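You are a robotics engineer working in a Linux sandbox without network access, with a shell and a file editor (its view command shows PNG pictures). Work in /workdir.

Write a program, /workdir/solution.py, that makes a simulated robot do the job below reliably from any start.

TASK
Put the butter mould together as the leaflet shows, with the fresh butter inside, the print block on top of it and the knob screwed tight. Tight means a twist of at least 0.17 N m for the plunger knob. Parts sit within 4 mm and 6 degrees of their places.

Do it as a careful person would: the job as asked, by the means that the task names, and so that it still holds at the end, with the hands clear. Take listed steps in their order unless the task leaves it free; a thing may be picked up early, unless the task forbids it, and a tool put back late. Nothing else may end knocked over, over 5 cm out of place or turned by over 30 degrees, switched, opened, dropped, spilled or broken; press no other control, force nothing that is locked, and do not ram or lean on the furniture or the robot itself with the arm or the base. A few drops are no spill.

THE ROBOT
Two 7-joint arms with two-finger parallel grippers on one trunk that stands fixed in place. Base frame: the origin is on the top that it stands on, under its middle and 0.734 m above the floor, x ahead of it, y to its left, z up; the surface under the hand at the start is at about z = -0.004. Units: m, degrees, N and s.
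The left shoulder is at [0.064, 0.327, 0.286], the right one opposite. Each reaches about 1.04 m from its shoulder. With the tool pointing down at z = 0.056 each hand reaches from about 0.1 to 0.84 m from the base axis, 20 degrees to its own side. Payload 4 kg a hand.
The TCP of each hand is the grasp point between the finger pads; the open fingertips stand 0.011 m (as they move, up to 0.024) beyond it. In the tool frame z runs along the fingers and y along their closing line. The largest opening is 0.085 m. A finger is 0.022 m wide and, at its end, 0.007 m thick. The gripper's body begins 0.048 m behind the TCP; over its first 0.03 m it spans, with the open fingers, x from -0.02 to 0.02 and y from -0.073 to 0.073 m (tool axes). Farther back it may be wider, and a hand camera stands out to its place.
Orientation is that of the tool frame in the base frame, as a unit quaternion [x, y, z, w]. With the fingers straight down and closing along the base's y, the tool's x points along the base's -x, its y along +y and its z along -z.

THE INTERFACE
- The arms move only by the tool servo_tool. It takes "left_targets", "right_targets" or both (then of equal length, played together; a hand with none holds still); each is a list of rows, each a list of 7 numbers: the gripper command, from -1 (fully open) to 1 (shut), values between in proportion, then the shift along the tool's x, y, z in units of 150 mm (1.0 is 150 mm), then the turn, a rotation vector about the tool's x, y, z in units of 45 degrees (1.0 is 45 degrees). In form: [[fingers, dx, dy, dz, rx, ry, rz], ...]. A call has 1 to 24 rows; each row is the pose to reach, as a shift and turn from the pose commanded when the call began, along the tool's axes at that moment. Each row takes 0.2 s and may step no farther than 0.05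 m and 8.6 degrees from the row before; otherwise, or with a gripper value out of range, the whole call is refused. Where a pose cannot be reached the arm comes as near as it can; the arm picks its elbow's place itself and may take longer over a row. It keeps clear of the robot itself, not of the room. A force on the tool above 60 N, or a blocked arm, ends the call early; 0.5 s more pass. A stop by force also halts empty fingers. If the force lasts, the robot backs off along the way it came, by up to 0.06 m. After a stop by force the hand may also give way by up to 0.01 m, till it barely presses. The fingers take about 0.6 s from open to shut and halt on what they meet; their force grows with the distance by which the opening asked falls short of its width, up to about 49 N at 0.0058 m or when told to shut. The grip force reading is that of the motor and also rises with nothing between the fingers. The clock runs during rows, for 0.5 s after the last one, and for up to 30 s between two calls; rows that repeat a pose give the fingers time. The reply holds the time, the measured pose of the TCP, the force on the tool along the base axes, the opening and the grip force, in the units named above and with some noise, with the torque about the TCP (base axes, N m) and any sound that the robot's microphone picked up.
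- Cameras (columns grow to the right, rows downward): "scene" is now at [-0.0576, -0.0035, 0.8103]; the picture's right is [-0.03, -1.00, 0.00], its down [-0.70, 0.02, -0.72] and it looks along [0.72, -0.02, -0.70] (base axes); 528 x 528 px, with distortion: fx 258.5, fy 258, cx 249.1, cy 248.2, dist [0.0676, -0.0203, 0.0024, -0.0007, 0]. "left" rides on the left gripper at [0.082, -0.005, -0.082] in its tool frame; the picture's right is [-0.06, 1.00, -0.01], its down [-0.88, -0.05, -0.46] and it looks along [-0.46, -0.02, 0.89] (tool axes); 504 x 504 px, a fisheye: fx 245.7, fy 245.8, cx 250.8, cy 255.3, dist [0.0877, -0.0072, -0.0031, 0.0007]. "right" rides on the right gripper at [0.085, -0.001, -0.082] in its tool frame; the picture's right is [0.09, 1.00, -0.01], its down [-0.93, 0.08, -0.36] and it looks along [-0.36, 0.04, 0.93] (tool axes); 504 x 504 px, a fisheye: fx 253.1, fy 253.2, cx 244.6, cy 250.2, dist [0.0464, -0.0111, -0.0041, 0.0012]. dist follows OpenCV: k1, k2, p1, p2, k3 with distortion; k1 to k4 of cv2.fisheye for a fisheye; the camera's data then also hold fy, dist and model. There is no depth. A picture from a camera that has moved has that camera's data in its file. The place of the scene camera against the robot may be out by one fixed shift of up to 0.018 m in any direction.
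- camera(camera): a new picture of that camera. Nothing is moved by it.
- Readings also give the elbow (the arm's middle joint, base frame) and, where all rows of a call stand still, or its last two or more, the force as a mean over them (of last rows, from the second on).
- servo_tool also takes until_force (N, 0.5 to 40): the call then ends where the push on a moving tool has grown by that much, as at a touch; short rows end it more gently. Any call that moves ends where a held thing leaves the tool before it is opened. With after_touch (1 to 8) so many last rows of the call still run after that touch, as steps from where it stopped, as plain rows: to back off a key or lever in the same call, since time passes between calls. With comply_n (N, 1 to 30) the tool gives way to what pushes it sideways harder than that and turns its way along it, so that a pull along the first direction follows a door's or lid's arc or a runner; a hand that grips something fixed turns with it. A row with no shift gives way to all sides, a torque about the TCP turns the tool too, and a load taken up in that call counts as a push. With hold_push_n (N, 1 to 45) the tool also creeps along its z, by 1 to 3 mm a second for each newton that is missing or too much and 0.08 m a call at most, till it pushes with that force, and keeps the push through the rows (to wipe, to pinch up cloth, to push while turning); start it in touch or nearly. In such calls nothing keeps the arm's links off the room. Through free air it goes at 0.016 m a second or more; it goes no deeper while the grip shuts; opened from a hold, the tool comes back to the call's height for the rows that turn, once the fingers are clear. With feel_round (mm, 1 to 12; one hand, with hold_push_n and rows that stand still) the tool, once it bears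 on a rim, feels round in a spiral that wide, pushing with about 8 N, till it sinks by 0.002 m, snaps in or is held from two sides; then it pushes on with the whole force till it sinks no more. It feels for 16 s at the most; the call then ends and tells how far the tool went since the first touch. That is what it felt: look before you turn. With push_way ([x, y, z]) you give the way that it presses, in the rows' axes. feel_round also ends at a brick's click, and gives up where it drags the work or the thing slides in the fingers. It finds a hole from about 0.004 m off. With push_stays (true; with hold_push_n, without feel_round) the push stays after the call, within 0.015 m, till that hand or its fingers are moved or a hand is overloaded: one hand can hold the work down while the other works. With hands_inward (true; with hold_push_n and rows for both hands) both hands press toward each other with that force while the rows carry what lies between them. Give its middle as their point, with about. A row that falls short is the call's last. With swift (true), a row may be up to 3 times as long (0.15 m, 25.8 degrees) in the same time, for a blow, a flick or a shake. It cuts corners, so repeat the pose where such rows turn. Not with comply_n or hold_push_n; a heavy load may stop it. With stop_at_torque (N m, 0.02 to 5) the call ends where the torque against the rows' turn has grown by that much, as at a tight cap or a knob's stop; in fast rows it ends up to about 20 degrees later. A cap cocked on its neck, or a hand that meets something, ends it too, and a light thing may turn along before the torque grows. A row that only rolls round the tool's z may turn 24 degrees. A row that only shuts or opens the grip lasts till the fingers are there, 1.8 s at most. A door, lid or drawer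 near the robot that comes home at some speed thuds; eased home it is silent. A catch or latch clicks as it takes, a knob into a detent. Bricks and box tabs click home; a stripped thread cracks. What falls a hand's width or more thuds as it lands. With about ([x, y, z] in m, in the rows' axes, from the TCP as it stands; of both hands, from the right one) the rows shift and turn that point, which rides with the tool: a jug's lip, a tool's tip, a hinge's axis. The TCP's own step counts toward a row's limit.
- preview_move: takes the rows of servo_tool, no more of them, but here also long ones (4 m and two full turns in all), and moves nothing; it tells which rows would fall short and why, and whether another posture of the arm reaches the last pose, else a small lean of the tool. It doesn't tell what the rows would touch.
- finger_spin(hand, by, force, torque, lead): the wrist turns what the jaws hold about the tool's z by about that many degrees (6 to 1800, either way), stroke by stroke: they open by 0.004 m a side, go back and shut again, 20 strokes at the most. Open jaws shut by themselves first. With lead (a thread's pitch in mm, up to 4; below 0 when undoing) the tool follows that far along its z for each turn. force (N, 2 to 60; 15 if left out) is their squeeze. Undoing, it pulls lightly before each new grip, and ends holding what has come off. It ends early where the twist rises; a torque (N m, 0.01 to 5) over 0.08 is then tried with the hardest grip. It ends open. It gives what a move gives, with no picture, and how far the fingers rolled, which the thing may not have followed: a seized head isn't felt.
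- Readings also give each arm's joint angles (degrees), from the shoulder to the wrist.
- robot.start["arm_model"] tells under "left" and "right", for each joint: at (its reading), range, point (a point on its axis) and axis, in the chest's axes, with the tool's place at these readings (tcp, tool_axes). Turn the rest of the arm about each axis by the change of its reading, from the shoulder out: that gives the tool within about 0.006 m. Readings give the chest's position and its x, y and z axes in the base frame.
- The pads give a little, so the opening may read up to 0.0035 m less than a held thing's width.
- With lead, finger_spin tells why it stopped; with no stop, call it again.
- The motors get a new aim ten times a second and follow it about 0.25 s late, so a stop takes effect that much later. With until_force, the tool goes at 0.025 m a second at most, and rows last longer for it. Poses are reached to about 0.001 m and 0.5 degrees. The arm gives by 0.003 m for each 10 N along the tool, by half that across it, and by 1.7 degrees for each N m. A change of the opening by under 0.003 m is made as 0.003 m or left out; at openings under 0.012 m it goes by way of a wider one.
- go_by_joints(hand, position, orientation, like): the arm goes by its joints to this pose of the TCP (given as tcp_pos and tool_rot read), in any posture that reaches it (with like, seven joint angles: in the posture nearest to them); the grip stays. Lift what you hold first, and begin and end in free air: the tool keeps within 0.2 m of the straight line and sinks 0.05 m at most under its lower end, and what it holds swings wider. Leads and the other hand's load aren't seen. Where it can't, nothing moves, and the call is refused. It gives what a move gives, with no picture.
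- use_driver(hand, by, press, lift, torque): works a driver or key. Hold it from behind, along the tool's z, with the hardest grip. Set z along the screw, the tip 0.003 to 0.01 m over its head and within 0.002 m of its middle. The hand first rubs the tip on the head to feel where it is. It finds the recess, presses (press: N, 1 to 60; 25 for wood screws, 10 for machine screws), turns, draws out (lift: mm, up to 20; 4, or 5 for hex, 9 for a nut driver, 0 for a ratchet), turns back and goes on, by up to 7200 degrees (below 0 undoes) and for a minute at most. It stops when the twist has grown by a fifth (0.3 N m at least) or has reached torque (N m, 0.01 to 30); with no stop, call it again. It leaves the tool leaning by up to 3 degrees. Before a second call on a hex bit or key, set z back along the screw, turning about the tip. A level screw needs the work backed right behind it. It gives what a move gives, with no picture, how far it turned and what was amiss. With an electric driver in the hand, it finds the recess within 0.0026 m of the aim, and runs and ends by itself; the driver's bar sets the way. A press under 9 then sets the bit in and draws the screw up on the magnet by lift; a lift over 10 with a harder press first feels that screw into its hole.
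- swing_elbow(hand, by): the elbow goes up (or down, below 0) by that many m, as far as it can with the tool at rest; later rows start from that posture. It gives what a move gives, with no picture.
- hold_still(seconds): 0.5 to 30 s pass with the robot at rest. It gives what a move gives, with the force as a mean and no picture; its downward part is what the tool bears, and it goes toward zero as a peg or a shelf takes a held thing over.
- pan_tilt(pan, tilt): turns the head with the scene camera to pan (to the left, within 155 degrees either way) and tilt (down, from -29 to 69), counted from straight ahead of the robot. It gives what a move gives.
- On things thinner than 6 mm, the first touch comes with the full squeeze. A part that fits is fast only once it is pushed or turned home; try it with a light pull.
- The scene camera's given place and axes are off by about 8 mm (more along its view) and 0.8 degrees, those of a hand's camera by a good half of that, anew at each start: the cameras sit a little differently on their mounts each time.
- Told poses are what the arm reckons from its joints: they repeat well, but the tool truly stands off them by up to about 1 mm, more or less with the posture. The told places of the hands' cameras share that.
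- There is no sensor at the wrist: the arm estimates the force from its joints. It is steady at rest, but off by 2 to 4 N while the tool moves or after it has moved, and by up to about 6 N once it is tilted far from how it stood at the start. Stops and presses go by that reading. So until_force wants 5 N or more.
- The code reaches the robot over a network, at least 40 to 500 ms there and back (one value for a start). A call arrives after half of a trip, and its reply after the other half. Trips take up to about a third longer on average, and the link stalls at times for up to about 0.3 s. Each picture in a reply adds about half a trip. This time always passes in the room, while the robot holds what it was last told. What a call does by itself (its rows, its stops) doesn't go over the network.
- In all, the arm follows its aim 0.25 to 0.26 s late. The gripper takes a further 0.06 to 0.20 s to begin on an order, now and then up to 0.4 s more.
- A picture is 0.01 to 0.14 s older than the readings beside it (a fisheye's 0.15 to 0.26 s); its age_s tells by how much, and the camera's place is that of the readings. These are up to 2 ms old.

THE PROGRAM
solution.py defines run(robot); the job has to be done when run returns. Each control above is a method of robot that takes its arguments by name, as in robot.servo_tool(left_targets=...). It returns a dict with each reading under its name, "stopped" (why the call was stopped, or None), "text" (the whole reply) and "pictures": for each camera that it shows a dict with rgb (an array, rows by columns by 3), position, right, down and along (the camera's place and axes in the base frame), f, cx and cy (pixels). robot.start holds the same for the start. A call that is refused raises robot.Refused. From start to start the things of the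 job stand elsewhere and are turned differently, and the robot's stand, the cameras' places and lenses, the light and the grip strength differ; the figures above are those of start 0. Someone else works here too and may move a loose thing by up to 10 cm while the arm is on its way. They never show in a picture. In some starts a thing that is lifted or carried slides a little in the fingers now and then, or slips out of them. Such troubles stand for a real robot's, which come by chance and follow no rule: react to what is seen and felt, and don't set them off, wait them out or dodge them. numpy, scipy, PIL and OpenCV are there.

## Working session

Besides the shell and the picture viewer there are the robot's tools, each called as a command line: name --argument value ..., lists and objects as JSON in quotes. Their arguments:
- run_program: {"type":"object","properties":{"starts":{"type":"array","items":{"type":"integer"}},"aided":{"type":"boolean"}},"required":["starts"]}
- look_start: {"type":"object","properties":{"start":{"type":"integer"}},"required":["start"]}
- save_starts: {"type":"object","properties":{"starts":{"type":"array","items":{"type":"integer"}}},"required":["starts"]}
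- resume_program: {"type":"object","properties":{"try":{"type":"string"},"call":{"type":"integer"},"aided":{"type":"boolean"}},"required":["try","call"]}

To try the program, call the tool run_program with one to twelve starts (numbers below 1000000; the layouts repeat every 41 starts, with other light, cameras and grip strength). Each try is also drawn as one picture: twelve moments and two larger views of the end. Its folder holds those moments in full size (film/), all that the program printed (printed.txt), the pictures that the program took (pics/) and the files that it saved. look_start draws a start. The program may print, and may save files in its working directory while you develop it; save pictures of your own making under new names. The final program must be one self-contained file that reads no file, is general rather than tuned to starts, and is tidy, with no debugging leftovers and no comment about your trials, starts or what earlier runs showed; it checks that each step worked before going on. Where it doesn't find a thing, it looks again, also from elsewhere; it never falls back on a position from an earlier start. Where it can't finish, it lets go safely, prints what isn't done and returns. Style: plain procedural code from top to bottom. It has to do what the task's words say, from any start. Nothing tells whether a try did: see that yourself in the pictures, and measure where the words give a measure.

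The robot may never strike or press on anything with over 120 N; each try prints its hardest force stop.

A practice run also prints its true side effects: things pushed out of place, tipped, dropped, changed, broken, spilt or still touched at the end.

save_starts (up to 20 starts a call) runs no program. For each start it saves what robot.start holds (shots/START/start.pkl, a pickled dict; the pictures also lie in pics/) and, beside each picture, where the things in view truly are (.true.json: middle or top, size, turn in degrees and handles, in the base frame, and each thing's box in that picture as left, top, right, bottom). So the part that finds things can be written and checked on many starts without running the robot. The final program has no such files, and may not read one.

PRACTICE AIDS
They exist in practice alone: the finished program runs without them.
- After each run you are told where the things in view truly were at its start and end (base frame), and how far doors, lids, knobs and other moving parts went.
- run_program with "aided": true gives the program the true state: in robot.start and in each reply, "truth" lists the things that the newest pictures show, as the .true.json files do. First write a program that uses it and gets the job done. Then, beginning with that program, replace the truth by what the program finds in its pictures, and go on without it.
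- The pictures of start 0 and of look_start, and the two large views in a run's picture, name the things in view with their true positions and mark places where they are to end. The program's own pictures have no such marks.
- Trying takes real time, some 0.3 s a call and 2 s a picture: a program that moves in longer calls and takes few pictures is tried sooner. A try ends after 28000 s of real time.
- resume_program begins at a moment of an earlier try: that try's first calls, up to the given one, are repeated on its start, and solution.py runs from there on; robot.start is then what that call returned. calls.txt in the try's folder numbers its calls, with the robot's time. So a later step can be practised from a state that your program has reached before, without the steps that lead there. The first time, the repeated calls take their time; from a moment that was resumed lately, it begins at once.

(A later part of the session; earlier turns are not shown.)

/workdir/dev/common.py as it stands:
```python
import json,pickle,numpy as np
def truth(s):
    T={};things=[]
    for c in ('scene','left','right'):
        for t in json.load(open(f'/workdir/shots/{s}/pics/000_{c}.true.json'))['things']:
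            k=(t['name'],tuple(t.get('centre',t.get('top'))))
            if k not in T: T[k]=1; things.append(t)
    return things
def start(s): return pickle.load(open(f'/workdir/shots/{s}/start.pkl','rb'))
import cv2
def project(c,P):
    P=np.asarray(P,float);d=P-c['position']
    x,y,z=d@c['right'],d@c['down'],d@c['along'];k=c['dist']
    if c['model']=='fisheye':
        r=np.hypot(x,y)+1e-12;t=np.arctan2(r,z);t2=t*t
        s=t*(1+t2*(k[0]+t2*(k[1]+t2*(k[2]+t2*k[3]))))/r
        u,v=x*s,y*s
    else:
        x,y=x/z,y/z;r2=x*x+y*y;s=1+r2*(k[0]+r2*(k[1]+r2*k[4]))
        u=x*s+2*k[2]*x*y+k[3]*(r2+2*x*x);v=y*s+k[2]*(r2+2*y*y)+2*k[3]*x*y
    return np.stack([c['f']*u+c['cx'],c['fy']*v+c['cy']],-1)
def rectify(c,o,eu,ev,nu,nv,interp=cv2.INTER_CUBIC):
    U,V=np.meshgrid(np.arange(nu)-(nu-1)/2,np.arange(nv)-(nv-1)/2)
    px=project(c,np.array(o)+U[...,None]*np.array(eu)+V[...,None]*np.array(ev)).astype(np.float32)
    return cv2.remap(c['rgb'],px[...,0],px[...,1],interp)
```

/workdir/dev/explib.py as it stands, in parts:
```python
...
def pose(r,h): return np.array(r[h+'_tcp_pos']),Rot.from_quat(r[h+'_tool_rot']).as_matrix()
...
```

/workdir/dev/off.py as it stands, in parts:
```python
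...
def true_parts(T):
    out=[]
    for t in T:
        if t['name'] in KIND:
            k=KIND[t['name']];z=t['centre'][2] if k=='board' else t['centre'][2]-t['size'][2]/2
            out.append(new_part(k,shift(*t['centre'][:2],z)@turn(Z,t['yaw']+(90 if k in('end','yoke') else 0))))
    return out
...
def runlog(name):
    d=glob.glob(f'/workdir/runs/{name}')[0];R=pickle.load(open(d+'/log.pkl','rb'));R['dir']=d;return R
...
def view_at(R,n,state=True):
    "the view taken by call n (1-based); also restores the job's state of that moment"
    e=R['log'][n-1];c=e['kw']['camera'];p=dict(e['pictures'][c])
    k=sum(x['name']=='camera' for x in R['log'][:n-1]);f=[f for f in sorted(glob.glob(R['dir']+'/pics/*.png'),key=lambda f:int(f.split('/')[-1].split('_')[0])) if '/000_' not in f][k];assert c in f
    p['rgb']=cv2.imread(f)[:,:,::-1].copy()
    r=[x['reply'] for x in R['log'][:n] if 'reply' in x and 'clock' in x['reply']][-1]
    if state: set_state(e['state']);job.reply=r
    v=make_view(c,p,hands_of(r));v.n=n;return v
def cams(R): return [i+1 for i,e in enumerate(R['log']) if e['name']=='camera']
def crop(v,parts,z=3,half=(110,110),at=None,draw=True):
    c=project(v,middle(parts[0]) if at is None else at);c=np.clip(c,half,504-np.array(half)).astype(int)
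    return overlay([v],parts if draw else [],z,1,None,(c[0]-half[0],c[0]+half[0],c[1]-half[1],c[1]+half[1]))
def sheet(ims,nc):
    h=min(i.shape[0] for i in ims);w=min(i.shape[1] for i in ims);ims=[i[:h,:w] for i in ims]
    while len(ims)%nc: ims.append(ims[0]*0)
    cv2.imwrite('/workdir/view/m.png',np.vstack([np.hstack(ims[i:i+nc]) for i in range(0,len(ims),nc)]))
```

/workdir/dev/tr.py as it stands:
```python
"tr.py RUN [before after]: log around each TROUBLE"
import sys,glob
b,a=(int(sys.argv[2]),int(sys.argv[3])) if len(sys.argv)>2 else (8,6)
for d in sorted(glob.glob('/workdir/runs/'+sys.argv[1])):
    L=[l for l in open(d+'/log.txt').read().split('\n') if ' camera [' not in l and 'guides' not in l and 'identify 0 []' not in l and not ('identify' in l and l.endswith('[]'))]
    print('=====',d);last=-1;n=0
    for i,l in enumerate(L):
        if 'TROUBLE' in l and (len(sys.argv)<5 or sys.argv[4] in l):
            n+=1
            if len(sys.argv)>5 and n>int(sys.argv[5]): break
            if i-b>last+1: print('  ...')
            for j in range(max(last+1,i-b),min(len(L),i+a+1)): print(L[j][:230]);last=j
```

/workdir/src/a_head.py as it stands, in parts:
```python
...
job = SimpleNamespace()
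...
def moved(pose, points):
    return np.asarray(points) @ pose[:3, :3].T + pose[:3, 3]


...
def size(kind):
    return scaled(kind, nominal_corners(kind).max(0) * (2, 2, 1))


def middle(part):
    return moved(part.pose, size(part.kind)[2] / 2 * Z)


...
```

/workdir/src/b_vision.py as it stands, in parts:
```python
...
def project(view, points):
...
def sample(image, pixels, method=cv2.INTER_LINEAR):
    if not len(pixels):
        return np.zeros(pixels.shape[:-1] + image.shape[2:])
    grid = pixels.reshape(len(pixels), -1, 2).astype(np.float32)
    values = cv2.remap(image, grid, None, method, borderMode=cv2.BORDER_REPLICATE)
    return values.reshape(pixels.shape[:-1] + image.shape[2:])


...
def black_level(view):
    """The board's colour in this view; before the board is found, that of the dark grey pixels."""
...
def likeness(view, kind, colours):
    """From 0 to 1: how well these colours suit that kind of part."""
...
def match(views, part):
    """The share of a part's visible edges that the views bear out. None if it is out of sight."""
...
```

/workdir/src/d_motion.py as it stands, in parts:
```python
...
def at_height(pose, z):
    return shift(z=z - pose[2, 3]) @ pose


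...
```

View /workdir/view/m.png

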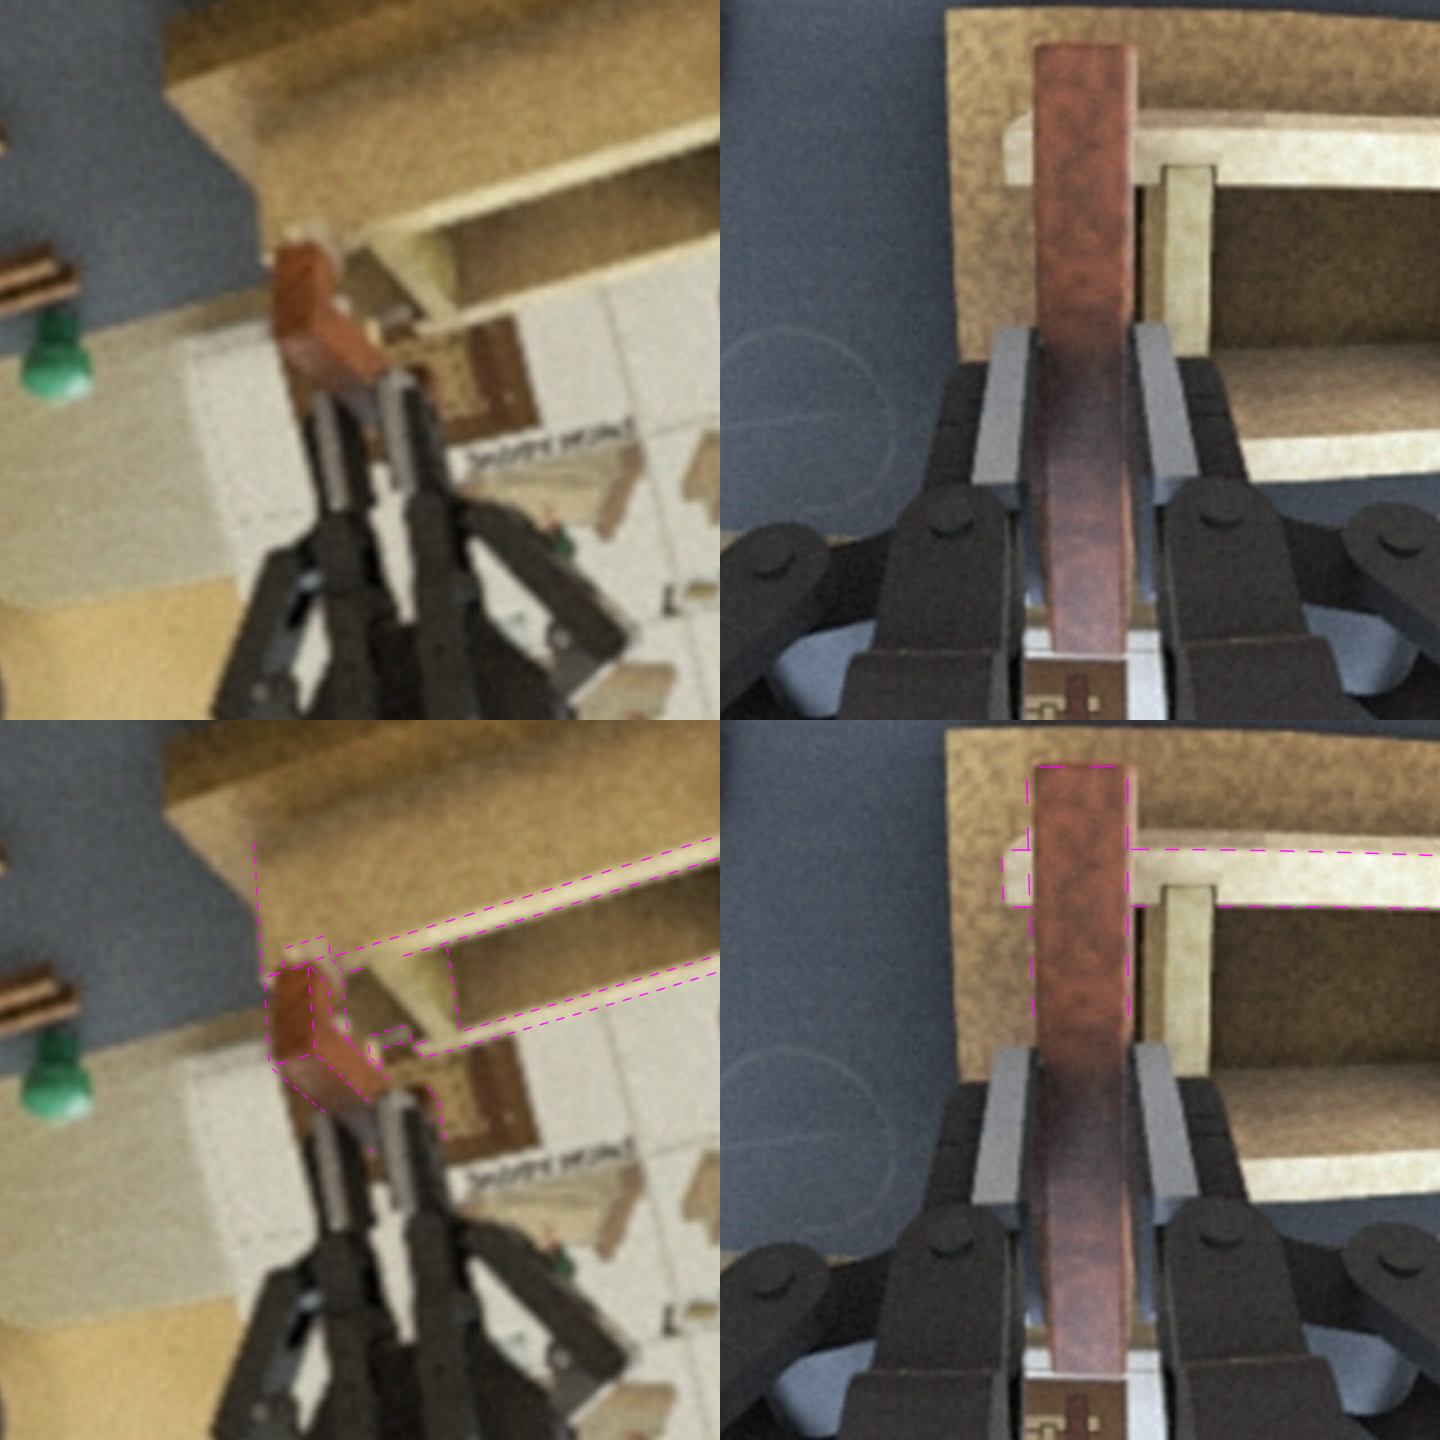

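```bash
cd /workdir && for s in 0 2 9 10; do echo == $s; grep -v "camera \[" runs/011_start$s/log.txt | grep -B4 -A7 "lowered knob" | grep -v "track base" | cut -c1-170; done; cat > dev/t.py <<'EOF'
from off import *
for r in ('011_start0','011_start2','011_start4'):
    R=runlog(r);out=[]
    for i,e in enumerate(R['log']):
        if e['name']=='finger_spin':
            h=e['kw']['hand'];out.append((R['log'][i-1]['reply'][h+'_torque'][2],e['reply'][h+'_torque'][2]))
    print(r,out)
EOF
cd dev; python3 t.py
```

```text
== 0
    guides ['d[0.3, 0.2, -0.1] r[0.3, -0.0, 0.0]', 'd[-0.2, -0.5, 0.1] r[-0.0, 0.0, 0.1]', 'd[-0.2, -0.1, -0.4] r[0.5, -0.3, -0.2]']
    track knob *0.82 d[0.0, -0.1, -0.6] r[-0.2, 0.1, 0.0] | 0.82  | 0.82 
343 t643.1 servo l  p[431.7, 11.4, 162.2] F[0.0, -0.4, -0.8] w33.6 g48.4
344 t644.8 servo l {'until_force': 8} p[431.2, 10.9, 156.0] F[0.0, 0.1, 0.6] w33.6 g48.7
    lowered knob stop 8 short 8.4 d[-0.4, -0.0, 8.4] r[-0.1, 0.1, 0.0]
345 t646.0 servo l  p[430.8, 11.4, 155.2] F[-0.8, 0.7, -1.4] w42.8 g0.0
346 t647.7 servo l  p[431.1, 11.5, 195.3] F[0.0, -0.4, -0.5] w42.8 g0.0
347 t649.1 servo l  p[431.2, 11.4, 195.6] F[0.1, -0.5, -0.3] w85.1 g0.0
    guides ['d[0.2, 0.2, -0.1] r[0.3, -0.0, 0.1]', 'd[-0.1, -0.5, 0.1] r[-0.0, 0.0, 0.1]', 'd[-0.9, -0.6, -0.4] r[0.5, -0.3, 0.0]']
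    track knob *0.85 d[0.0, 0.3, -0.0] r[-0.2, -0.1, -0.0] | 0.85 
    sits ('knob', 0, 0, 98, 0) [-0.6, 0.7, 8.4] d[0.7, 0.7, 8.4] r[-0.2, -0.1, -0.0]
== 2
    guides ['d[0.5, -0.5, 0.0] r[-0.1, -0.0, 0.1]', 'd[0.3, 0.3, 0.1] r[0.8, 0.1, 0.0]', 'd[-0.3, -0.5, 0.2] r[0.4, 0.3, 0.2]']
    track knob *0.84 d[0.5, -0.2, -0.6] r[0.1, 0.3, -0.0] | 0.84  | 0.84 
345 t575.1 servo l  p[491.0, 7.2, 158.8] F[0.8, -0.6, -0.9] w32.1 g43.9
346 t576.5 servo l {'until_force': 8} p[491.4, 5.8, 154.0] F[0.5, -1.2, 0.1] w32.1 g43.6
    lowered knob stop 7.8 short 9.8 d[-0.6, 1.0, 9.8] r[0.3, 0.3, -0.0]
347 t577.5 servo l  p[490.3, 6.8, 151.7] F[0.7, 0.0, -0.2] w40.8 g0.1
348 t578.9 servo l  p[491.0, 7.2, 192.4] F[1.0, 0.5, -2.2] w40.8 g0.2
349 t580.3 servo l  p[490.9, 7.2, 192.4] F[1.1, 0.4, -2.3] w84.9 g0.1
    guides ['d[0.6, -0.3, 0.0] r[-0.1, -0.0, 0.0]', 'd[0.2, 0.3, 0.1] r[0.8, 0.1, 0.0]', 'd[-0.4, -0.7, 0.2] r[0.4, 0.2, 0.2]']
    track knob 0.34  | *0.60 d[-2.5, 2.6, -0.9] r[-1.0, -1.0, -0.0]
    sits ('knob', 0, 0, 98, 0) [2.4, -3.3, 7.4] d[-2.4, 2.7, 7.4] r[-1.0, -1.0, -0.0]
--
    guides ['d[0.8, -0.5, 0.0] r[-0.1, -0.0, -0.0]', 'd[-0.1, 0.6, 0.1] r[0.8, 0.1, -0.0]', 'd[-0.4, -0.6, 0.2] r[0.4, 0.3, 0.1]']
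    track knob *0.80 d[-0.1, 0.1, 0.3] r[-0.4, 0.7, -0.0] | 0.80  | 0.80 
387 t644.7 servo r  p[489.8, 6.8, 156.8] F[0.6, -1.5, 2.3] w33.3 g43.8
388 t646.1 servo r {'until_force': 8} p[490.4, 7.4, 150.8] F[-0.4, -0.6, 3.4] w33.3 g43.7
    lowered knob stop 7.8 short 8.2 d[-0.2, -0.3, 8.2] r[-0.0, 0.1, 0.0]
389 t647.1 servo r  p[490.4, 7.4, 150.6] F[-0.4, -0.5, 2.6] w42.9 g0.0
390 t648.7 servo r  p[489.8, 7.1, 190.6] F[0.9, -1.1, -0.2] w42.9 g0.0
391 t649.9 servo r  p[489.8, 7.2, 190.3] F[0.9, -1.1, -0.1] w85.2 g0.1
    guides ['d[0.8, -0.6, 0.0] r[-0.1, -0.0, -0.1]', 'd[-0.2, 0.6, 0.1] r[0.8, 0.1, -0.0]', 'd[-0.4, -0.7, 0.2] r[0.4, 0.3, -0.1]']
    track knob *0.74 d[0.3, 0.3, -0.4] r[0.1, 0.3, 0.1] | 0.64 
    sits ('knob', 0, 0, 98, 0) [-0.5, -0.3, 7.9] d[0.4, 0.4, 7.9] r[0.1, 0.3, -0.0]
== 9
    guides ['d[-0.7, 0.1, -0.2] r[0.2, -0.1, -0.0]', 'd[-0.6, -0.2, -0.0] r[0.0, 0.1, 0.1]', 'd[-0.1, 0.4, -0.2] r[-0.6, 0.3, 0.2]']
    track knob *0.82 d[-0.0, 0.0, -0.6] r[-0.0, 1.5, -0.0] | 0.74  | 0.85 
356 t654.8 servo l  p[422.0, 48.4, 163.0] F[-1.3, 0.0, -0.2] w32.9 g81.6
357 t656.3 servo l {'until_force': 8} p[422.3, 48.0, 157.2] F[-1.4, 0.2, 4.4] w32.9 g81.6
    lowered knob stop 7.9 short 9.5 d[-0.7, 0.4, 9.5] r[0.1, 0.3, -0.0]
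358 t658.0 servo l  p[422.3, 48.1, 156.8] F[-0.4, 1.0, -0.9] w41.6 g0.0 ['heard: thud']
359 t659.7 servo l  p[422.0, 48.7, 195.7] F[-1.4, -1.1, -0.6] w41.6 g0.0
360 t661.6 servo l  p[422.2, 48.6, 195.6] F[-1.4, -1.1, -0.6] w85.1 g0.1
    guides ['d[-0.7, 0.1, -0.2] r[0.2, -0.1, 0.0]', 'd[-0.5, -0.1, -0.0] r[0.0, 0.1, 0.1]', 'd[-0.2, 0.5, -0.2] r[-0.6, 0.3, 0.2]']
    track knob *0.06 d[-0.5, -0.1, -1.3] r[0.0, 0.1, -0.0] | 0.06 
    TROUBLE the knob doesn't seem to sit in its place
== 10
    guides ['d[0.7, -0.0, -0.2] r[0.0, 0.1, -0.0]', 'd[-1.0, -0.1, 0.2] r[-0.3, 0.0, -0.2]', 'd[0.4, 0.1, 0.0] r[-0.5, 0.4, 0.3]']
    track knob *0.83 d[0.0, 0.3, -0.4] r[-0.7, -0.0, -0.0] | 0.83  | 0.81 
444 t848.0 servo l  p[439.4, 23.1, 154.3] F[-0.5, -1.3, -0.7] w31.7 g82.2
445 t849.6 servo l {'until_force': 8} p[440.4, 22.5, 149.5] F[-0.7, -1.5, 3.0] w31.7 g81.7
    lowered knob stop 7.6 short 9.5 d[0.1, -0.7, 9.5] r[0.2, 0.1, -0.0]
446 t851.6 servo l  p[440.5, 22.7, 150.1] F[-0.7, -1.8, -1.8] w40.6 g0.1
447 t853.4 servo l  p[439.8, 23.0, 187.8] F[0.6, -1.1, -1.4] w40.6 g0.0
448 t855.2 servo l  p[439.8, 22.9, 187.4] F[0.5, -1.1, -1.5] w85.1 g0.0
    guides ['d[0.6, 0.1, -0.2] r[0.0, 0.1, 0.1]', 'd[-0.8, -0.0, 0.2] r[-0.3, 0.0, -0.1]', 'd[0.2, -0.1, -0.0] r[-0.5, 0.4, 0.3]']
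    track knob *0.04 d[1.3, -0.3, -0.0] r[0.0, 0.1, -0.0] | 0.06 
    TROUBLE the knob doesn't seem to sit in its place
011_start0 [(-0.16, -0.06), (0.03, 0.0), (-0.02, -0.18), (-0.18, 0.06), (-0.08, -0.11), (-0.01, -0.05), (-0.13, -0.03), (-0.2, -0.07), (-0.15, -0.11), (-0.07, -0.04), (0.0, -0.18), (-0.15, 0.01), (0.0, 0.03), (-0.03, 0.11), (-0.06, -0.11), (-0.13, 0.01)]
011_start2 [(0.07, 0.16), (0.05, 0.1), (0.09, 0.14), (0.14, 0.05), (0.13, 0.07), (0.16, 0.1), (0.17, 0.06), (0.06, 0.03), (0.12, 0.05), (0.13, 0.05), (0.16, 0.05), (0.28, 0.1), (0.19, 0.15), (0.11, 0.11), (0.09, 0.15)]
011_start4 [(-0.02, 0.04), (-0.05, -0.03), (-0.16, -0.1), (-0.12, -0.18), (-0.07, -0.15), (-0.1, -0.05), (-0.05, -0.09), (-0.14, -0.09), (-0.05, -0.07), (-0.11, -0.16), (-0.18, -0.15), (-0.22, -0.07), (-0.14, -0.11)]
```

```bash
cd /workdir && sed -n '342,346p' runs/011_start5/calls.txt | cut -c1-200; cat > solution.py <<'EOF'
import numpy as np
def run(robot):
    r=robot.start
    h='left' if r['left_gripper_width']<0.06 else 'right'
    def show(tag,r):
        known = ("clock", "left_", "right_", "chest", "head", "left joints allow", "right joints allow")
        print(tag,r['clock'],np.round(np.array(r[h+'_tcp_pos'])*1000,1),r[h+'_wrist_force'],r[h+'_torque'][2],[l for l in r["text"].split("\n") if not l.startswith(known)])
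    def servo(tag,rows,**k):
        r=robot.servo_tool(**{h+'_targets':rows},**k);show(tag,r);return r
    show('start',r)
    servo('down',[[1,0,0,.003/.15,0,0,0]])
    servo('feel',[[1,0,0,0,0,0,0]]*10,hold_push_n=4,feel_round=3)
    servo('still',[[1,0,0,0,0,0,0]]*3)
    servo('up',[[1,0,0,-.001/.15,0,0,0]]*3)
    servo('up',[[1,0,0,-.001/.15,0,0,0]]*3)
    servo('open',[[0,0,0,0,0,0,0]]*3)
    servo('up',[[0,0,0,-.01*i/.15,0,0,0] for i in (1,2,3,4)])
    print([(t['centre']) for t in robot.camera(camera=h)['truth'] if 'knob' in t['name']])
EOF
```

```text
342 593.5 s camera
343 593.9 s camera
344 595.6 s servo_tool
345 597.1 s servo_tool
346 599.2 s servo_tool
```

resume_program --try "011_start5" --call 344 --aided true

```text
start 5: the program ran to its end; ended at 622 s after 8 calls; force stops 0; side effects: none; picture: runs/012_start5/film.png
truly, at the start (base frame, m): mould base middle [0.397, 0.038, 0.02], turned 51.0 degrees; long mould side middle [0.197, -0.147, 0.038], turned 51.0 degrees; short mould end middle [0.322, -0.158, 0.032], turned -129.0 degrees; yoke middle [0.322, -0.23, 0.02], turned -84.0 degrees; long mould side middle [0.535, 0.274, 0.038], turned 51.0 degrees; short mould end middle [0.581, 0.147, 0.032], turned -127.0 degrees; yoke middle [0.725, 0.168, 0.02], turned -59.0 degrees; block of fresh butter middle [0.44, -0.251, 0.025], turned 118.0 degrees; print block middle [0.64, -0.014, 0.025], turned -67.0 degrees; plunger knob middle [0.582, -0.078, 0.023], turned 141.0 degrees; black work board middle [0.444, 0.001, 0.005], turned 51.0 degrees; butter mould leaflet middle [0.226, 0.222, 0.125], turned 57.0 degrees
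truly, at the end (base frame, m): mould base middle [0.397, 0.038, 0.02], turned 51.0 degrees; long mould side middle [0.371, 0.058, 0.056], turned -129.0 degrees; short mould end middle [0.361, -0.006, 0.062], turned -129.0 degrees; yoke middle [0.35, -0.021, 0.082], turned -129.0 degrees; long mould side middle [0.422, 0.017, 0.056], turned 51.0 degrees; short mould end middle [0.431, 0.081, 0.062], turned -129.0 degrees; yoke middle [0.444, 0.096, 0.082], turned -129.0 degrees; block of fresh butter middle [0.398, 0.04, 0.055], turned -129.0 degrees; print block middle [0.396, 0.036, 0.095], turned -129.0 degrees; plunger knob middle [0.396, 0.036, 0.13], turned 152.0 degrees; black work board middle [0.444, 0.001, 0.005], turned 51.0 degrees; butter mould leaflet middle [0.226, 0.222, 0.125], turned 57.0 degrees
start 595.6 [396.8  38.1 160.2] [0.0, -0.2, 1.0] 0.02 []
down 596.5 [397.2  38.3 156.9] [-0.4, 0.0, 1.2] 0.01 []
feel 613.9 [396.8  36.4 152.7] [1.6, -0.6, 5.5] 0.18 ['the right tool went since the first touch: [-0.0006, -0.0023, -0.0038]']
still 615.4 [396.8  36.2 152.7] [1.3, -0.4, 5.7] 0.18 []
up 616.7 [396.5  36.  152.8] [1.9, 0.6, 3.8] 0.13 []
up 618.1 [396.2  35.8 152.9] [0.7, -1.4, 1.6] 0.09 []
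open 619.7 [396.2  35.8 152.9] [0.6, -1.8, 1.2] 0.1 []
up 621.2 [396.4  35.3 193.2] [-0.2, -1.8, 0.1] 0.07 []
[[0.396, 0.036, 0.13]]
```

```bash
cd /workdir && cat > solution.py <<'EOF'
import numpy as np
from scipy.spatial.transform import Rotation
def run(robot):
    r=robot.start
    h='left' if r['left_gripper_width']<0.06 else 'right'
    R=Rotation.from_quat(r[h+'_tool_rot']).as_matrix();cur=np.zeros(3);p0=np.array(r[h+'_tcp_pos'])*1000
    def go(*pts):
        nonlocal cur
        rows=[[1,*(R.T@(np.array(p)-cur)/150),0,0,0] for p in pts];cur=np.array(pts[-1],float)
        return robot.servo_tool(**{h+'_targets':rows})
    out=[]
    for x,y in [(3,0),(2,0),(1.5,0),(1,0),(.5,0),(0,0),(-.5,0),(-1,0),(-1.5,0),(-2,0),(-3,0),(0,3),(0,2),(0,1.5),(0,1),(0,.5),(0,0),(0,-.5),(0,-1),(0,-1.5),(0,-2),(0,-3)]:
        a=go((*cur[:2],-1),(x,y,-1),(x,y,-2),(x,y,-3))
        b=go(*[(x,y,-z) for z in (4,5,6,7,8,8)])
        f=lambda r:np.round(np.array(r[h+'_tcp_pos'])*1000-(*p0[:2],0),1).tolist()
        print((x,y),f(a)[:2],f(b),round(b[h+'_wrist_force'][2]-a[h+'_wrist_force'][2],1))
EOF
```

```text
(no output)
```

resume_program --try "011_start5" --call 344

```text
start 5: the program ran to its end; ended at 674 s after 44 calls; force stops 0; side effects: butter knob is still touched; picture: runs/013_start5/film.png
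truly, at the start (base frame, m): mould base middle [0.397, 0.038, 0.02], turned 51.0 degrees; long mould side middle [0.197, -0.147, 0.038], turned 51.0 degrees; short mould end middle [0.322, -0.158, 0.032], turned -129.0 degrees; yoke middle [0.322, -0.23, 0.02], turned -84.0 degrees; long mould side middle [0.535, 0.274, 0.038], turned 51.0 degrees; short mould end middle [0.581, 0.147, 0.032], turned -127.0 degrees; yoke middle [0.725, 0.168, 0.02], turned -59.0 degrees; block of fresh butter middle [0.44, -0.251, 0.025], turned 118.0 degrees; print block middle [0.64, -0.014, 0.025], turned -67.0 degrees; plunger knob middle [0.582, -0.078, 0.023], turned 141.0 degrees; black work board middle [0.444, 0.001, 0.005], turned 51.0 degrees; butter mould leaflet middle [0.226, 0.222, 0.125], turned 57.0 degrees
truly, at the end (base frame, m): mould base middle [0.397, 0.038, 0.02], turned 51.0 degrees; long mould side middle [0.372, 0.059, 0.056], turned -129.0 degrees; short mould end middle [0.363, -0.005, 0.062], turned -129.0 degrees; yoke middle [0.351, -0.02, 0.082], turned -129.0 degrees; long mould side middle [0.424, 0.018, 0.056], turned 51.0 degrees; short mould end middle [0.433, 0.082, 0.062], turned -129.0 degrees; yoke middle [0.445, 0.097, 0.082], turned -129.0 degrees; block of fresh butter middle [0.398, 0.04, 0.054], turned -128.0 degrees; print block middle [0.398, 0.037, 0.094], turned -129.0 degrees; plunger knob middle [0.398, 0.036, 0.129], turned 152.0 degrees; black work board middle [0.444, 0.001, 0.005], turned 51.0 degrees; butter mould leaflet middle [0.226, 0.222, 0.125], turned 57.0 degrees
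(3, 0) [3.7, 0.2] [3.6, 0.8, 154.8] 6.2
(2, 0) [2.4, 0.6] [2.2, 0.9, 154.9] 4.9
(1.5, 0) [1.9, 0.7] [2.5, 0.6, 155.3] 5.9
(1, 0) [1.3, 0.1] [1.7, 0.9, 155.2] 4.9
(0.5, 0) [0.6, 0.7] [0.5, 0.6, 154.5] 4.4
(0, 0) [0.5, 0.5] [0.7, 0.9, 153.7] 3.5
(-0.5, 0) [-0.5, 0.8] [0.3, 0.8, 153.2] 4.2
(-1, 0) [-0.5, 0.2] [-0.2, 0.6, 153.3] 2.7
(-1.5, 0) [-0.9, 0.3] [-0.8, 0.8, 153.3] 2.9
(-2, 0) [-1.4, 0.8] [-1.1, 0.9, 153.2] 2.7
(-3, 0) [-2.3, 0.2] [-2.5, 0.5, 153.1] 4.0
(0, 3) [-0.6, 3.0] [-0.4, 3.0, 153.4] 2.6
(0, 2) [0.1, 2.1] [0.1, 2.3, 153.3] 3.4
(0, 1.5) [-0.1, 1.6] [0.2, 2.0, 153.0] 3.5
(0, 1) [0.3, 1.1] [0.7, 1.6, 153.0] 3.6
(0, 0.5) [0.2, 0.8] [0.5, 1.5, 153.0] 3.1
(0, 0) [0.7, 0.3] [0.7, 0.7, 153.1] 1.8
(0, -0.5) [0.4, 0.2] [0.7, 0.2, 153.3] 2.0
(0, -1) [0.1, -0.3] [0.5, -0.3, 152.8] 1.9
(0, -1.5) [0.6, -0.9] [0.6, -0.6, 152.8] 3.2
(0, -2) [0.0, -1.7] [0.4, -1.3, 153.1] 1.4
(0, -3) [0.1, -2.3] [0.3, -1.9, 152.9] 2.5
```

```bash
cd /workdir && cat > solution.py <<'EOF'
import numpy as np
from scipy.spatial.transform import Rotation
def run(robot):
    r=robot.start
    h='left' if r['left_gripper_width']<0.06 else 'right'
    R=Rotation.from_quat(r[h+'_tool_rot']).as_matrix();cur=np.zeros(3);p0=np.array(r[h+'_tcp_pos'])*1000
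    def go(*pts):
        nonlocal cur
        rows=[[1,*(R.T@(np.array(p)-cur)/150),0,0,0] for p in pts];cur=np.array(pts[-1],float)
        return robot.servo_tool(**{h+'_targets':rows})
    T=lambda r:[np.round(np.array(t['centre'])*1000).astype(int).tolist() for t in r['truth'] if 'knob' in t['name'] or 'print' in t['name']]
    print(p0,T(robot.camera(camera='left')))
    for x,y in [(-4,0),(-3,0),(-2.5,0),(-2,0),(-1.5,0),(-1,0),(-.5,0),(0,0),(1,0),(2,0)]:
        a=go((*cur[:2],5),(x,y,5),(x,y,0),(x,y,-3))
        b=go(*[(x,y,-z) for z in (4,5,6,7,8,8)])
        c=go((x,y,-4),(x,y,0),(x,y,5))
        f=lambda r:np.round(np.array(r[h+'_tcp_pos'])*1000-(*p0[:2],0),1).tolist()
        print((x,y),f(a)[:2],f(b),round(b[h+'_wrist_force'][2]-a[h+'_wrist_force'][2],1),T(robot.camera(camera='left')))
EOF
```

```text
(no output)
```

resume_program --try "011_start5" --call 344 --aided true

```text
start 5: the program ran to its end; ended at 649 s after 41 calls; force stops 0; side effects: butter knob is still touched; picture: runs/014_start5/film.png
truly, at the start (base frame, m): mould base middle [0.397, 0.038, 0.02], turned 51.0 degrees; long mould side middle [0.197, -0.147, 0.038], turned 51.0 degrees; short mould end middle [0.322, -0.158, 0.032], turned -129.0 degrees; yoke middle [0.322, -0.23, 0.02], turned -84.0 degrees; long mould side middle [0.535, 0.274, 0.038], turned 51.0 degrees; short mould end middle [0.581, 0.147, 0.032], turned -127.0 degrees; yoke middle [0.725, 0.168, 0.02], turned -59.0 degrees; block of fresh butter middle [0.44, -0.251, 0.025], turned 118.0 degrees; print block middle [0.64, -0.014, 0.025], turned -67.0 degrees; plunger knob middle [0.582, -0.078, 0.023], turned 141.0 degrees; black work board middle [0.444, 0.001, 0.005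], turned 51.0 degrees; butter mould leaflet middle [0.226, 0.222, 0.125], turned 57.0 degrees
truly, at the end (base frame, m): mould base middle [0.397, 0.038, 0.02], turned 51.0 degrees; long mould side middle [0.372, 0.059, 0.056], turned -129.0 degrees; short mould end middle [0.363, -0.005, 0.062], turned -129.0 degrees; yoke middle [0.351, -0.019, 0.082], turned -129.0 degrees; long mould side middle [0.423, 0.018, 0.056], turned 51.0 degrees; short mould end middle [0.432, 0.082, 0.062], turned -129.0 degrees; yoke middle [0.445, 0.097, 0.082], turned -129.0 degrees; block of fresh butter middle [0.398, 0.04, 0.055], turned -128.0 degrees; print block middle [0.399, 0.04, 0.107], turned -129.0 degrees; plunger knob middle [0.399, 0.04, 0.142], turned 152.0 degrees; black work board middle [0.444, 0.001, 0.005], turned 51.0 degrees; butter mould leaflet middle [0.226, 0.222, 0.125], turned 57.0 degrees
[396.8  38.1 160.2] [[397, 38, 95], [398, 38, 136]]
(-4, 0) [-3.8, 0.6] [-3.4, 0.8, 154.9] 5.3 [[397, 38, 95], [394, 39, 142]]
(-3, 0) [-2.3, 0.6] [-2.6, 0.9, 155.1] 5.0 [[398, 38, 95], [395, 39, 141]]
(-2.5, 0) [-2.0, 0.3] [-2.0, 1.0, 155.3] 4.3 [[398, 38, 95], [395, 40, 142]]
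(-2, 0) [-1.8, 0.8] [-1.6, 1.2, 155.2] 5.1 [[398, 39, 95], [396, 39, 142]]
(-1.5, 0) [-1.2, 0.3] [-1.3, 0.4, 153.3] 2.3 [[396, 40, 107], [396, 39, 142]]
(-1, 0) [-0.9, 0.6] [-0.8, 0.9, 153.3] 1.7 [[396, 40, 107], [396, 39, 142]]
(-0.5, 0) [-0.3, 0.9] [-0.1, 0.9, 153.3] 2.9 [[397, 40, 107], [397, 39, 142]]
(0, 0) [0.1, 0.9] [0.1, 1.0, 153.3] 1.9 [[397, 40, 106], [397, 40, 141]]
(1, 0) [0.3, 0.6] [0.5, 0.9, 153.6] 2.7 [[398, 40, 107], [398, 39, 142]]
(2, 0) [1.2, 0.7] [1.3, 0.9, 153.6] 2.5 [[399, 40, 107], [399, 40, 142]]
```

```bash
cd /workdir
cat > dev/t.py <<'EOF'
from off import *
R=runlog('011_start10')
C=cams(R);print(C[:22])
V=[view_at(R,n) for n in C[3:11]]
view_at(R,C[19])
P=[p for p in true_parts(truth(10)) if p.kind=='side'][1]
P.pose=at_height(P.pose,job.base.pose[2,3])
print([ (round(match([v],P) or -1,2)) for v in V])
for v in V[4:]:
    pts=moved(P.pose,[(x,0,size('side')[2]) for x in (-.04,0,.04)]);c=sample(v.image,project(v,pts));print(c.round(),black_level(v),likeness(v,'side',c))
sheet([crop(v,[P],z=2,half=(150,150),draw=False) for v in V[4:]],2)
EOF
cd dev; python3 t.py
```

```text
[7, 8, 9, 12, 15, 18, 21, 25, 28, 31, 34, 37, 40, 43, 46, 52, 55, 58, 61, 66, 69, 78]
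[np.float64(0.77), np.float64(0.93), np.float64(0.56), -1, np.float64(0.61), np.float64(0.68), np.float64(0.71), np.float64(0.3)]
[[255. 255. 253.]
 [255. 255. 240.]
 [255. 255. 232.]] [117.25 118.17 108.67] [0. 0. 0.]
[[255. 255. 229.]
 [171. 150. 119.]
 [255. 255. 236.]] [116.53 117.45 109.22] [0.   0.86 0.  ]
[[250. 248. 199.]
 [251. 248. 192.]
 [253. 249. 200.]] [95.61 94.39 90.1 ] [0.97 1.   1.  ]
[[255. 255. 233.]
 [255. 255. 216.]
 [255. 255. 225.]] [108.91 108.71 101.7 ] [0.  0.2 0. ]
```

View /workdir/view/m.png

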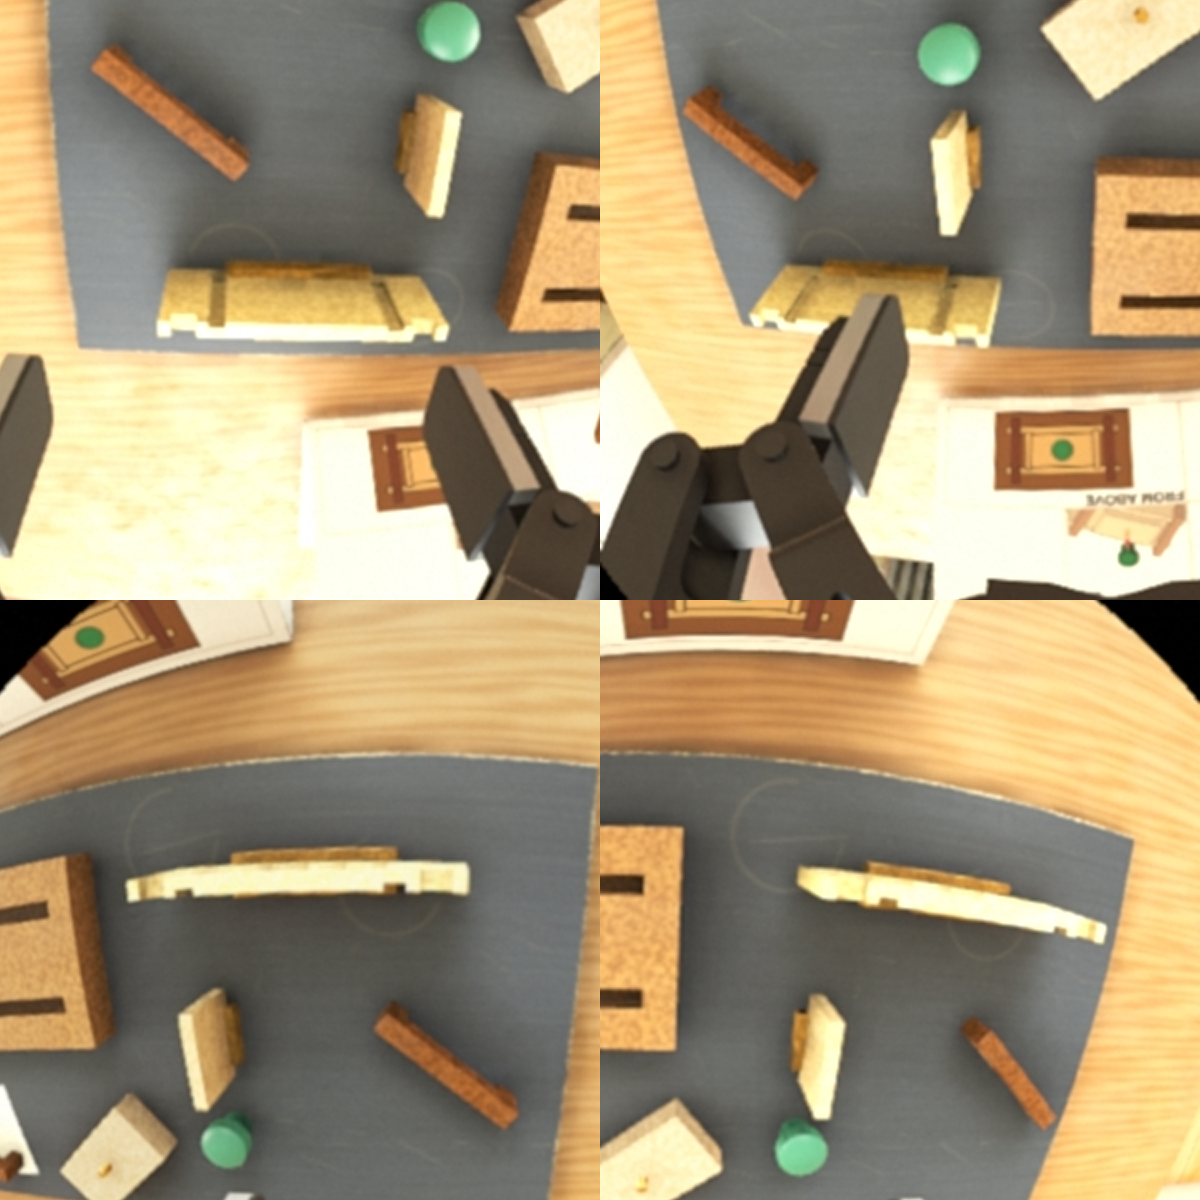

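```bash
cd /workdir && for s in 0 2 4 5 9 10; do echo == $s; grep -v "camera \[" runs/011_start$s/log.txt | grep -E "grip butter|track butter|lowered butter|sits \('butter" | cut -c1-170; done; cat > dev/t.py <<'EOF'
from off import *
ims=[]
for s in (0,4,5,10):
    R=runlog(f'011_start{s}');L=open(R['dir']+'/log.txt').read().split('\n');i=[k for k,l in enumerate(L) if 'lowered butter' in l][0]
    for n in [int(l.split()[0]) for l in L[i:i+8] if ' camera ' in l]:
        v=view_at(R,n);p=[p for p in job.loose if p.kind=='butter'][0]
        near=norm(v.told[:3,3]-middle(p))<.25
        ims.append((not near,crop(v,[p],z=1.6 if near else 3.2,half=(110,110) if near else (55,55))))
sheet([i for n,i in ims if not n]+[i for n,i in ims if n],4)
EOF
cd dev; python3 t.py
```

```text
== 0
    track butter *0.68 d[-0.1, 0.2, 0.0] r[0.0, -0.0, 0.0] | 0.68 
    track butter *0.69 d[0.4, 0.2, 0.0] r[0.0, 0.0, 0.0] | 0.69 
    grip butter 50.8 48.8 3.2
    track butter *0.75 d[1.7, -0.1, -1.8] r[-0.0, 0.1, 0.1] | 0.74  | 0.75 
    track butter *0.84 d[-0.0, -0.2, -0.7] r[-0.0, 0.4, 0.1] | 0.84  | 0.84 
    lowered butter stop 27 short 26.8 d[-0.0, -0.3, 26.8] r[-0.2, -0.0, 0.1]
    track butter *0.71 d[-0.4, -0.6, -0.5] r[0.6, 0.3, 0.5] | 0.66 
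    sits ('butter', 0, 0, 30, 0) [-0.8, 0.4, -0.5] d[-0.5, -0.6, -0.5] r[0.6, 0.3, 0.5]
== 2
    track butter *0.51 d[0.6, -0.9, 0.0] r[0.0, -0.0, 0.6] | 0.53 
    track butter *0.63 d[-0.7, 0.7, 0.0] r[0.0, -0.0, -0.3] | 0.63 
    grip butter 49.8 48 3.7
    track butter *0.74 d[2.4, 0.2, -2.0] r[-0.0, -0.1, -0.1] | 0.74  | 0.74 
    track butter *0.60 d[0.2, 0.0, -0.4] r[-0.0, -0.3, -0.0] | 0.28  | 0.49 
    lowered butter stop 27 short 26.5 d[-0.0, 0.4, 26.5] r[0.1, -0.0, -0.1]
    track butter *0.69 d[-0.5, -0.2, -0.7] r[0.0, -0.2, 0.4] | 0.68 
    sits ('butter', 0, 0, 30, 0) [-0.1, 0.2, -0.7] d[-0.2, -0.1, -0.7] r[0.0, -0.2, 0.4]
== 4
    track butter *0.72 d[-0.1, 0.1, 0.0] r[0.0, -0.0, -0.3] | 0.72 
    track butter *0.66 d[0.5, 0.2, 0.0] r[0.0, 0.0, 0.2] | 0.66 
    grip butter 49.7 47.7 4.7
    track butter *0.79 d[1.5, 0.2, -1.7] r[-0.0, -0.2, -0.1] | 0.79  | 0.79 
    track butter *0.84 d[0.3, 0.2, -0.5] r[0.0, -0.0, -0.1] | 0.84  | 0.84 
    lowered butter stop 26.5 short 26.2 d[0.2, -0.1, 26.2] r[-0.1, -0.2, -0.1]
    track butter *0.80 d[1.7, 0.2, -3.1] r[-0.6, -0.7, -0.8] | 0.81 
    sits ('butter', 0, 0, 30, 0) [-1.0, -1.1, -3.1] d[1.7, -0.1, -3.1] r[-0.6, -0.7, -0.9]
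    track butter *0.96 d[-3.0, -0.4, 2.5] r[1.2, 0.7, 0.4] | 0.95 
    sits ('butter', 0, 0, 30, 0) [0.6, 1.3, -0.6] d[-1.3, -0.5, -0.6] r[0.6, -0.1, -0.5]
== 5
    track butter *0.67 d[-0.1, -0.2, 0.0] r[0.0, 0.0, 0.2] | 0.67 
    track butter *0.81 d[0.6, 0.4, 0.0] r[0.0, 0.0, -0.1] | 0.81 
    grip butter 51 49.2 4.5
    track butter *0.91 d[1.5, 0.1, -2.0] r[0.0, -0.2, -0.1] | 0.91  | 0.91 
    track butter *0.91 d[0.2, 0.1, -1.0] r[0.0, 0.4, -0.0] | 0.91  | 0.91 
    lowered butter stop 26 short 26.2 d[-0.0, -0.2, 26.2] r[0.1, 0.1, 0.0]
    track butter *0.76 d[1.7, -0.2, -3.4] r[0.1, -1.1, 0.2] | 0.76 
    sits ('butter', 0, 0, 30, 0) [-1.2, -1.0, -3.4] d[1.9, -0.3, -3.4] r[0.1, -1.1, 0.1]
    track butter *0.95 d[-3.6, -0.0, 2.6] r[-0.2, 1.1, 0.3] | 0.95 
    sits ('butter', 0, 0, 30, 0) [0.8, 1.5, -0.9] d[-1.7, -0.3, -0.9] r[-0.1, 0.0, 0.4]
== 9
    track butter *0.95 d[0.3, 0.7, 0.0] r[-0.0, -0.0, -0.0] | 0.95 
    track butter *0.93 d[-0.1, -0.5, 0.0] r[0.0, -0.0, -0.2] | 0.93 
    grip butter 50.1 48.1 4.2
    track butter *0.74 d[-1.2, -0.3, -2.0] r[0.0, -0.1, -0.1] | 0.74  | 0.74 
    track butter *0.75 d[-0.1, -0.1, -0.8] r[-0.0, 0.6, -0.1] | 0.75  | 0.75 
    lowered butter stop 26 short 25.8 d[-0.1, -0.1, 25.8] r[-0.0, 0.0, 0.0]
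    track butter *0.58 d[0.3, 0.9, -0.7] r[-0.1, -0.5, 0.3] | 0.34 
    sits ('butter', 0, 0, 30, 0) [-0.5, 1.1, -0.7] d[0.5, 1.1, -0.7] r[-0.1, -0.5, 0.3]
== 10
    track butter *0.75 d[-0.4, -0.1, 0.0] r[0.0, -0.0, -0.4] | 0.75 
    track butter *0.83 d[0.2, 0.3, 0.0] r[-0.0, 0.0, 0.2] | 0.83 
    grip butter 48.2 45.1 8.5
    track butter *0.74 d[2.2, 0.2, -3.4] r[-0.0, -0.6, -0.1] | 0.74  | 0.74 
    track butter *0.86 d[0.4, 0.3, -1.0] r[0.0, 0.0, -0.0] | 0.75  | 0.85 
    lowered butter stop 24 short 25.1 d[0.6, -0.0, 25.1] r[-0.1, 0.4, -0.2]
    track butter 0.11  | *0.26 d[-2.1, -0.5, 0.5] r[1.1, -0.9, 0.8]
    track butter 0.04  | *0.70 d[-15.4, -0.9, 27.3] r[-0.2, 35.8, -0.1]
    sits ('butter', 0, 0, 30, 0) [2.5, 3.6, 23.7] d[-15.3, -1.0, 27.3] r[-0.2, 35.8, -0.2]
    track butter *0.95 d[1.3, 0.1, 0.9] r[-0.1, 0.0, 0.1] | 0.95 
    track butter *0.96 d[-0.2, 0.1, -0.1] r[0.0, -0.0, -0.1] | 0.96 
    grip butter 48.2 46.4 3.9
    track butter *0.92 d[1.7, 0.3, -1.5] r[0.0, -0.9, -0.0] | 0.92  | 0.92 
    track butter *0.90 d[0.0, 0.2, 0.0] r[-0.0, -0.0, 0.0] | 0.90  | 0.90 
    lowered butter stop 22.5 short 22.8 d[0.4, -0.0, 22.8] r[-0.1, -0.1, 0.0]
    track butter *0.82 d[-0.2, 0.3, -0.4] r[0.2, -0.0, -0.1] | 0.48 
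    sits ('butter', 0, 0, 30, 0) [-0.2, 0.3, -0.4] d[0.0, 0.4, -0.4] r[0.2, -0.0, -0.1]
```

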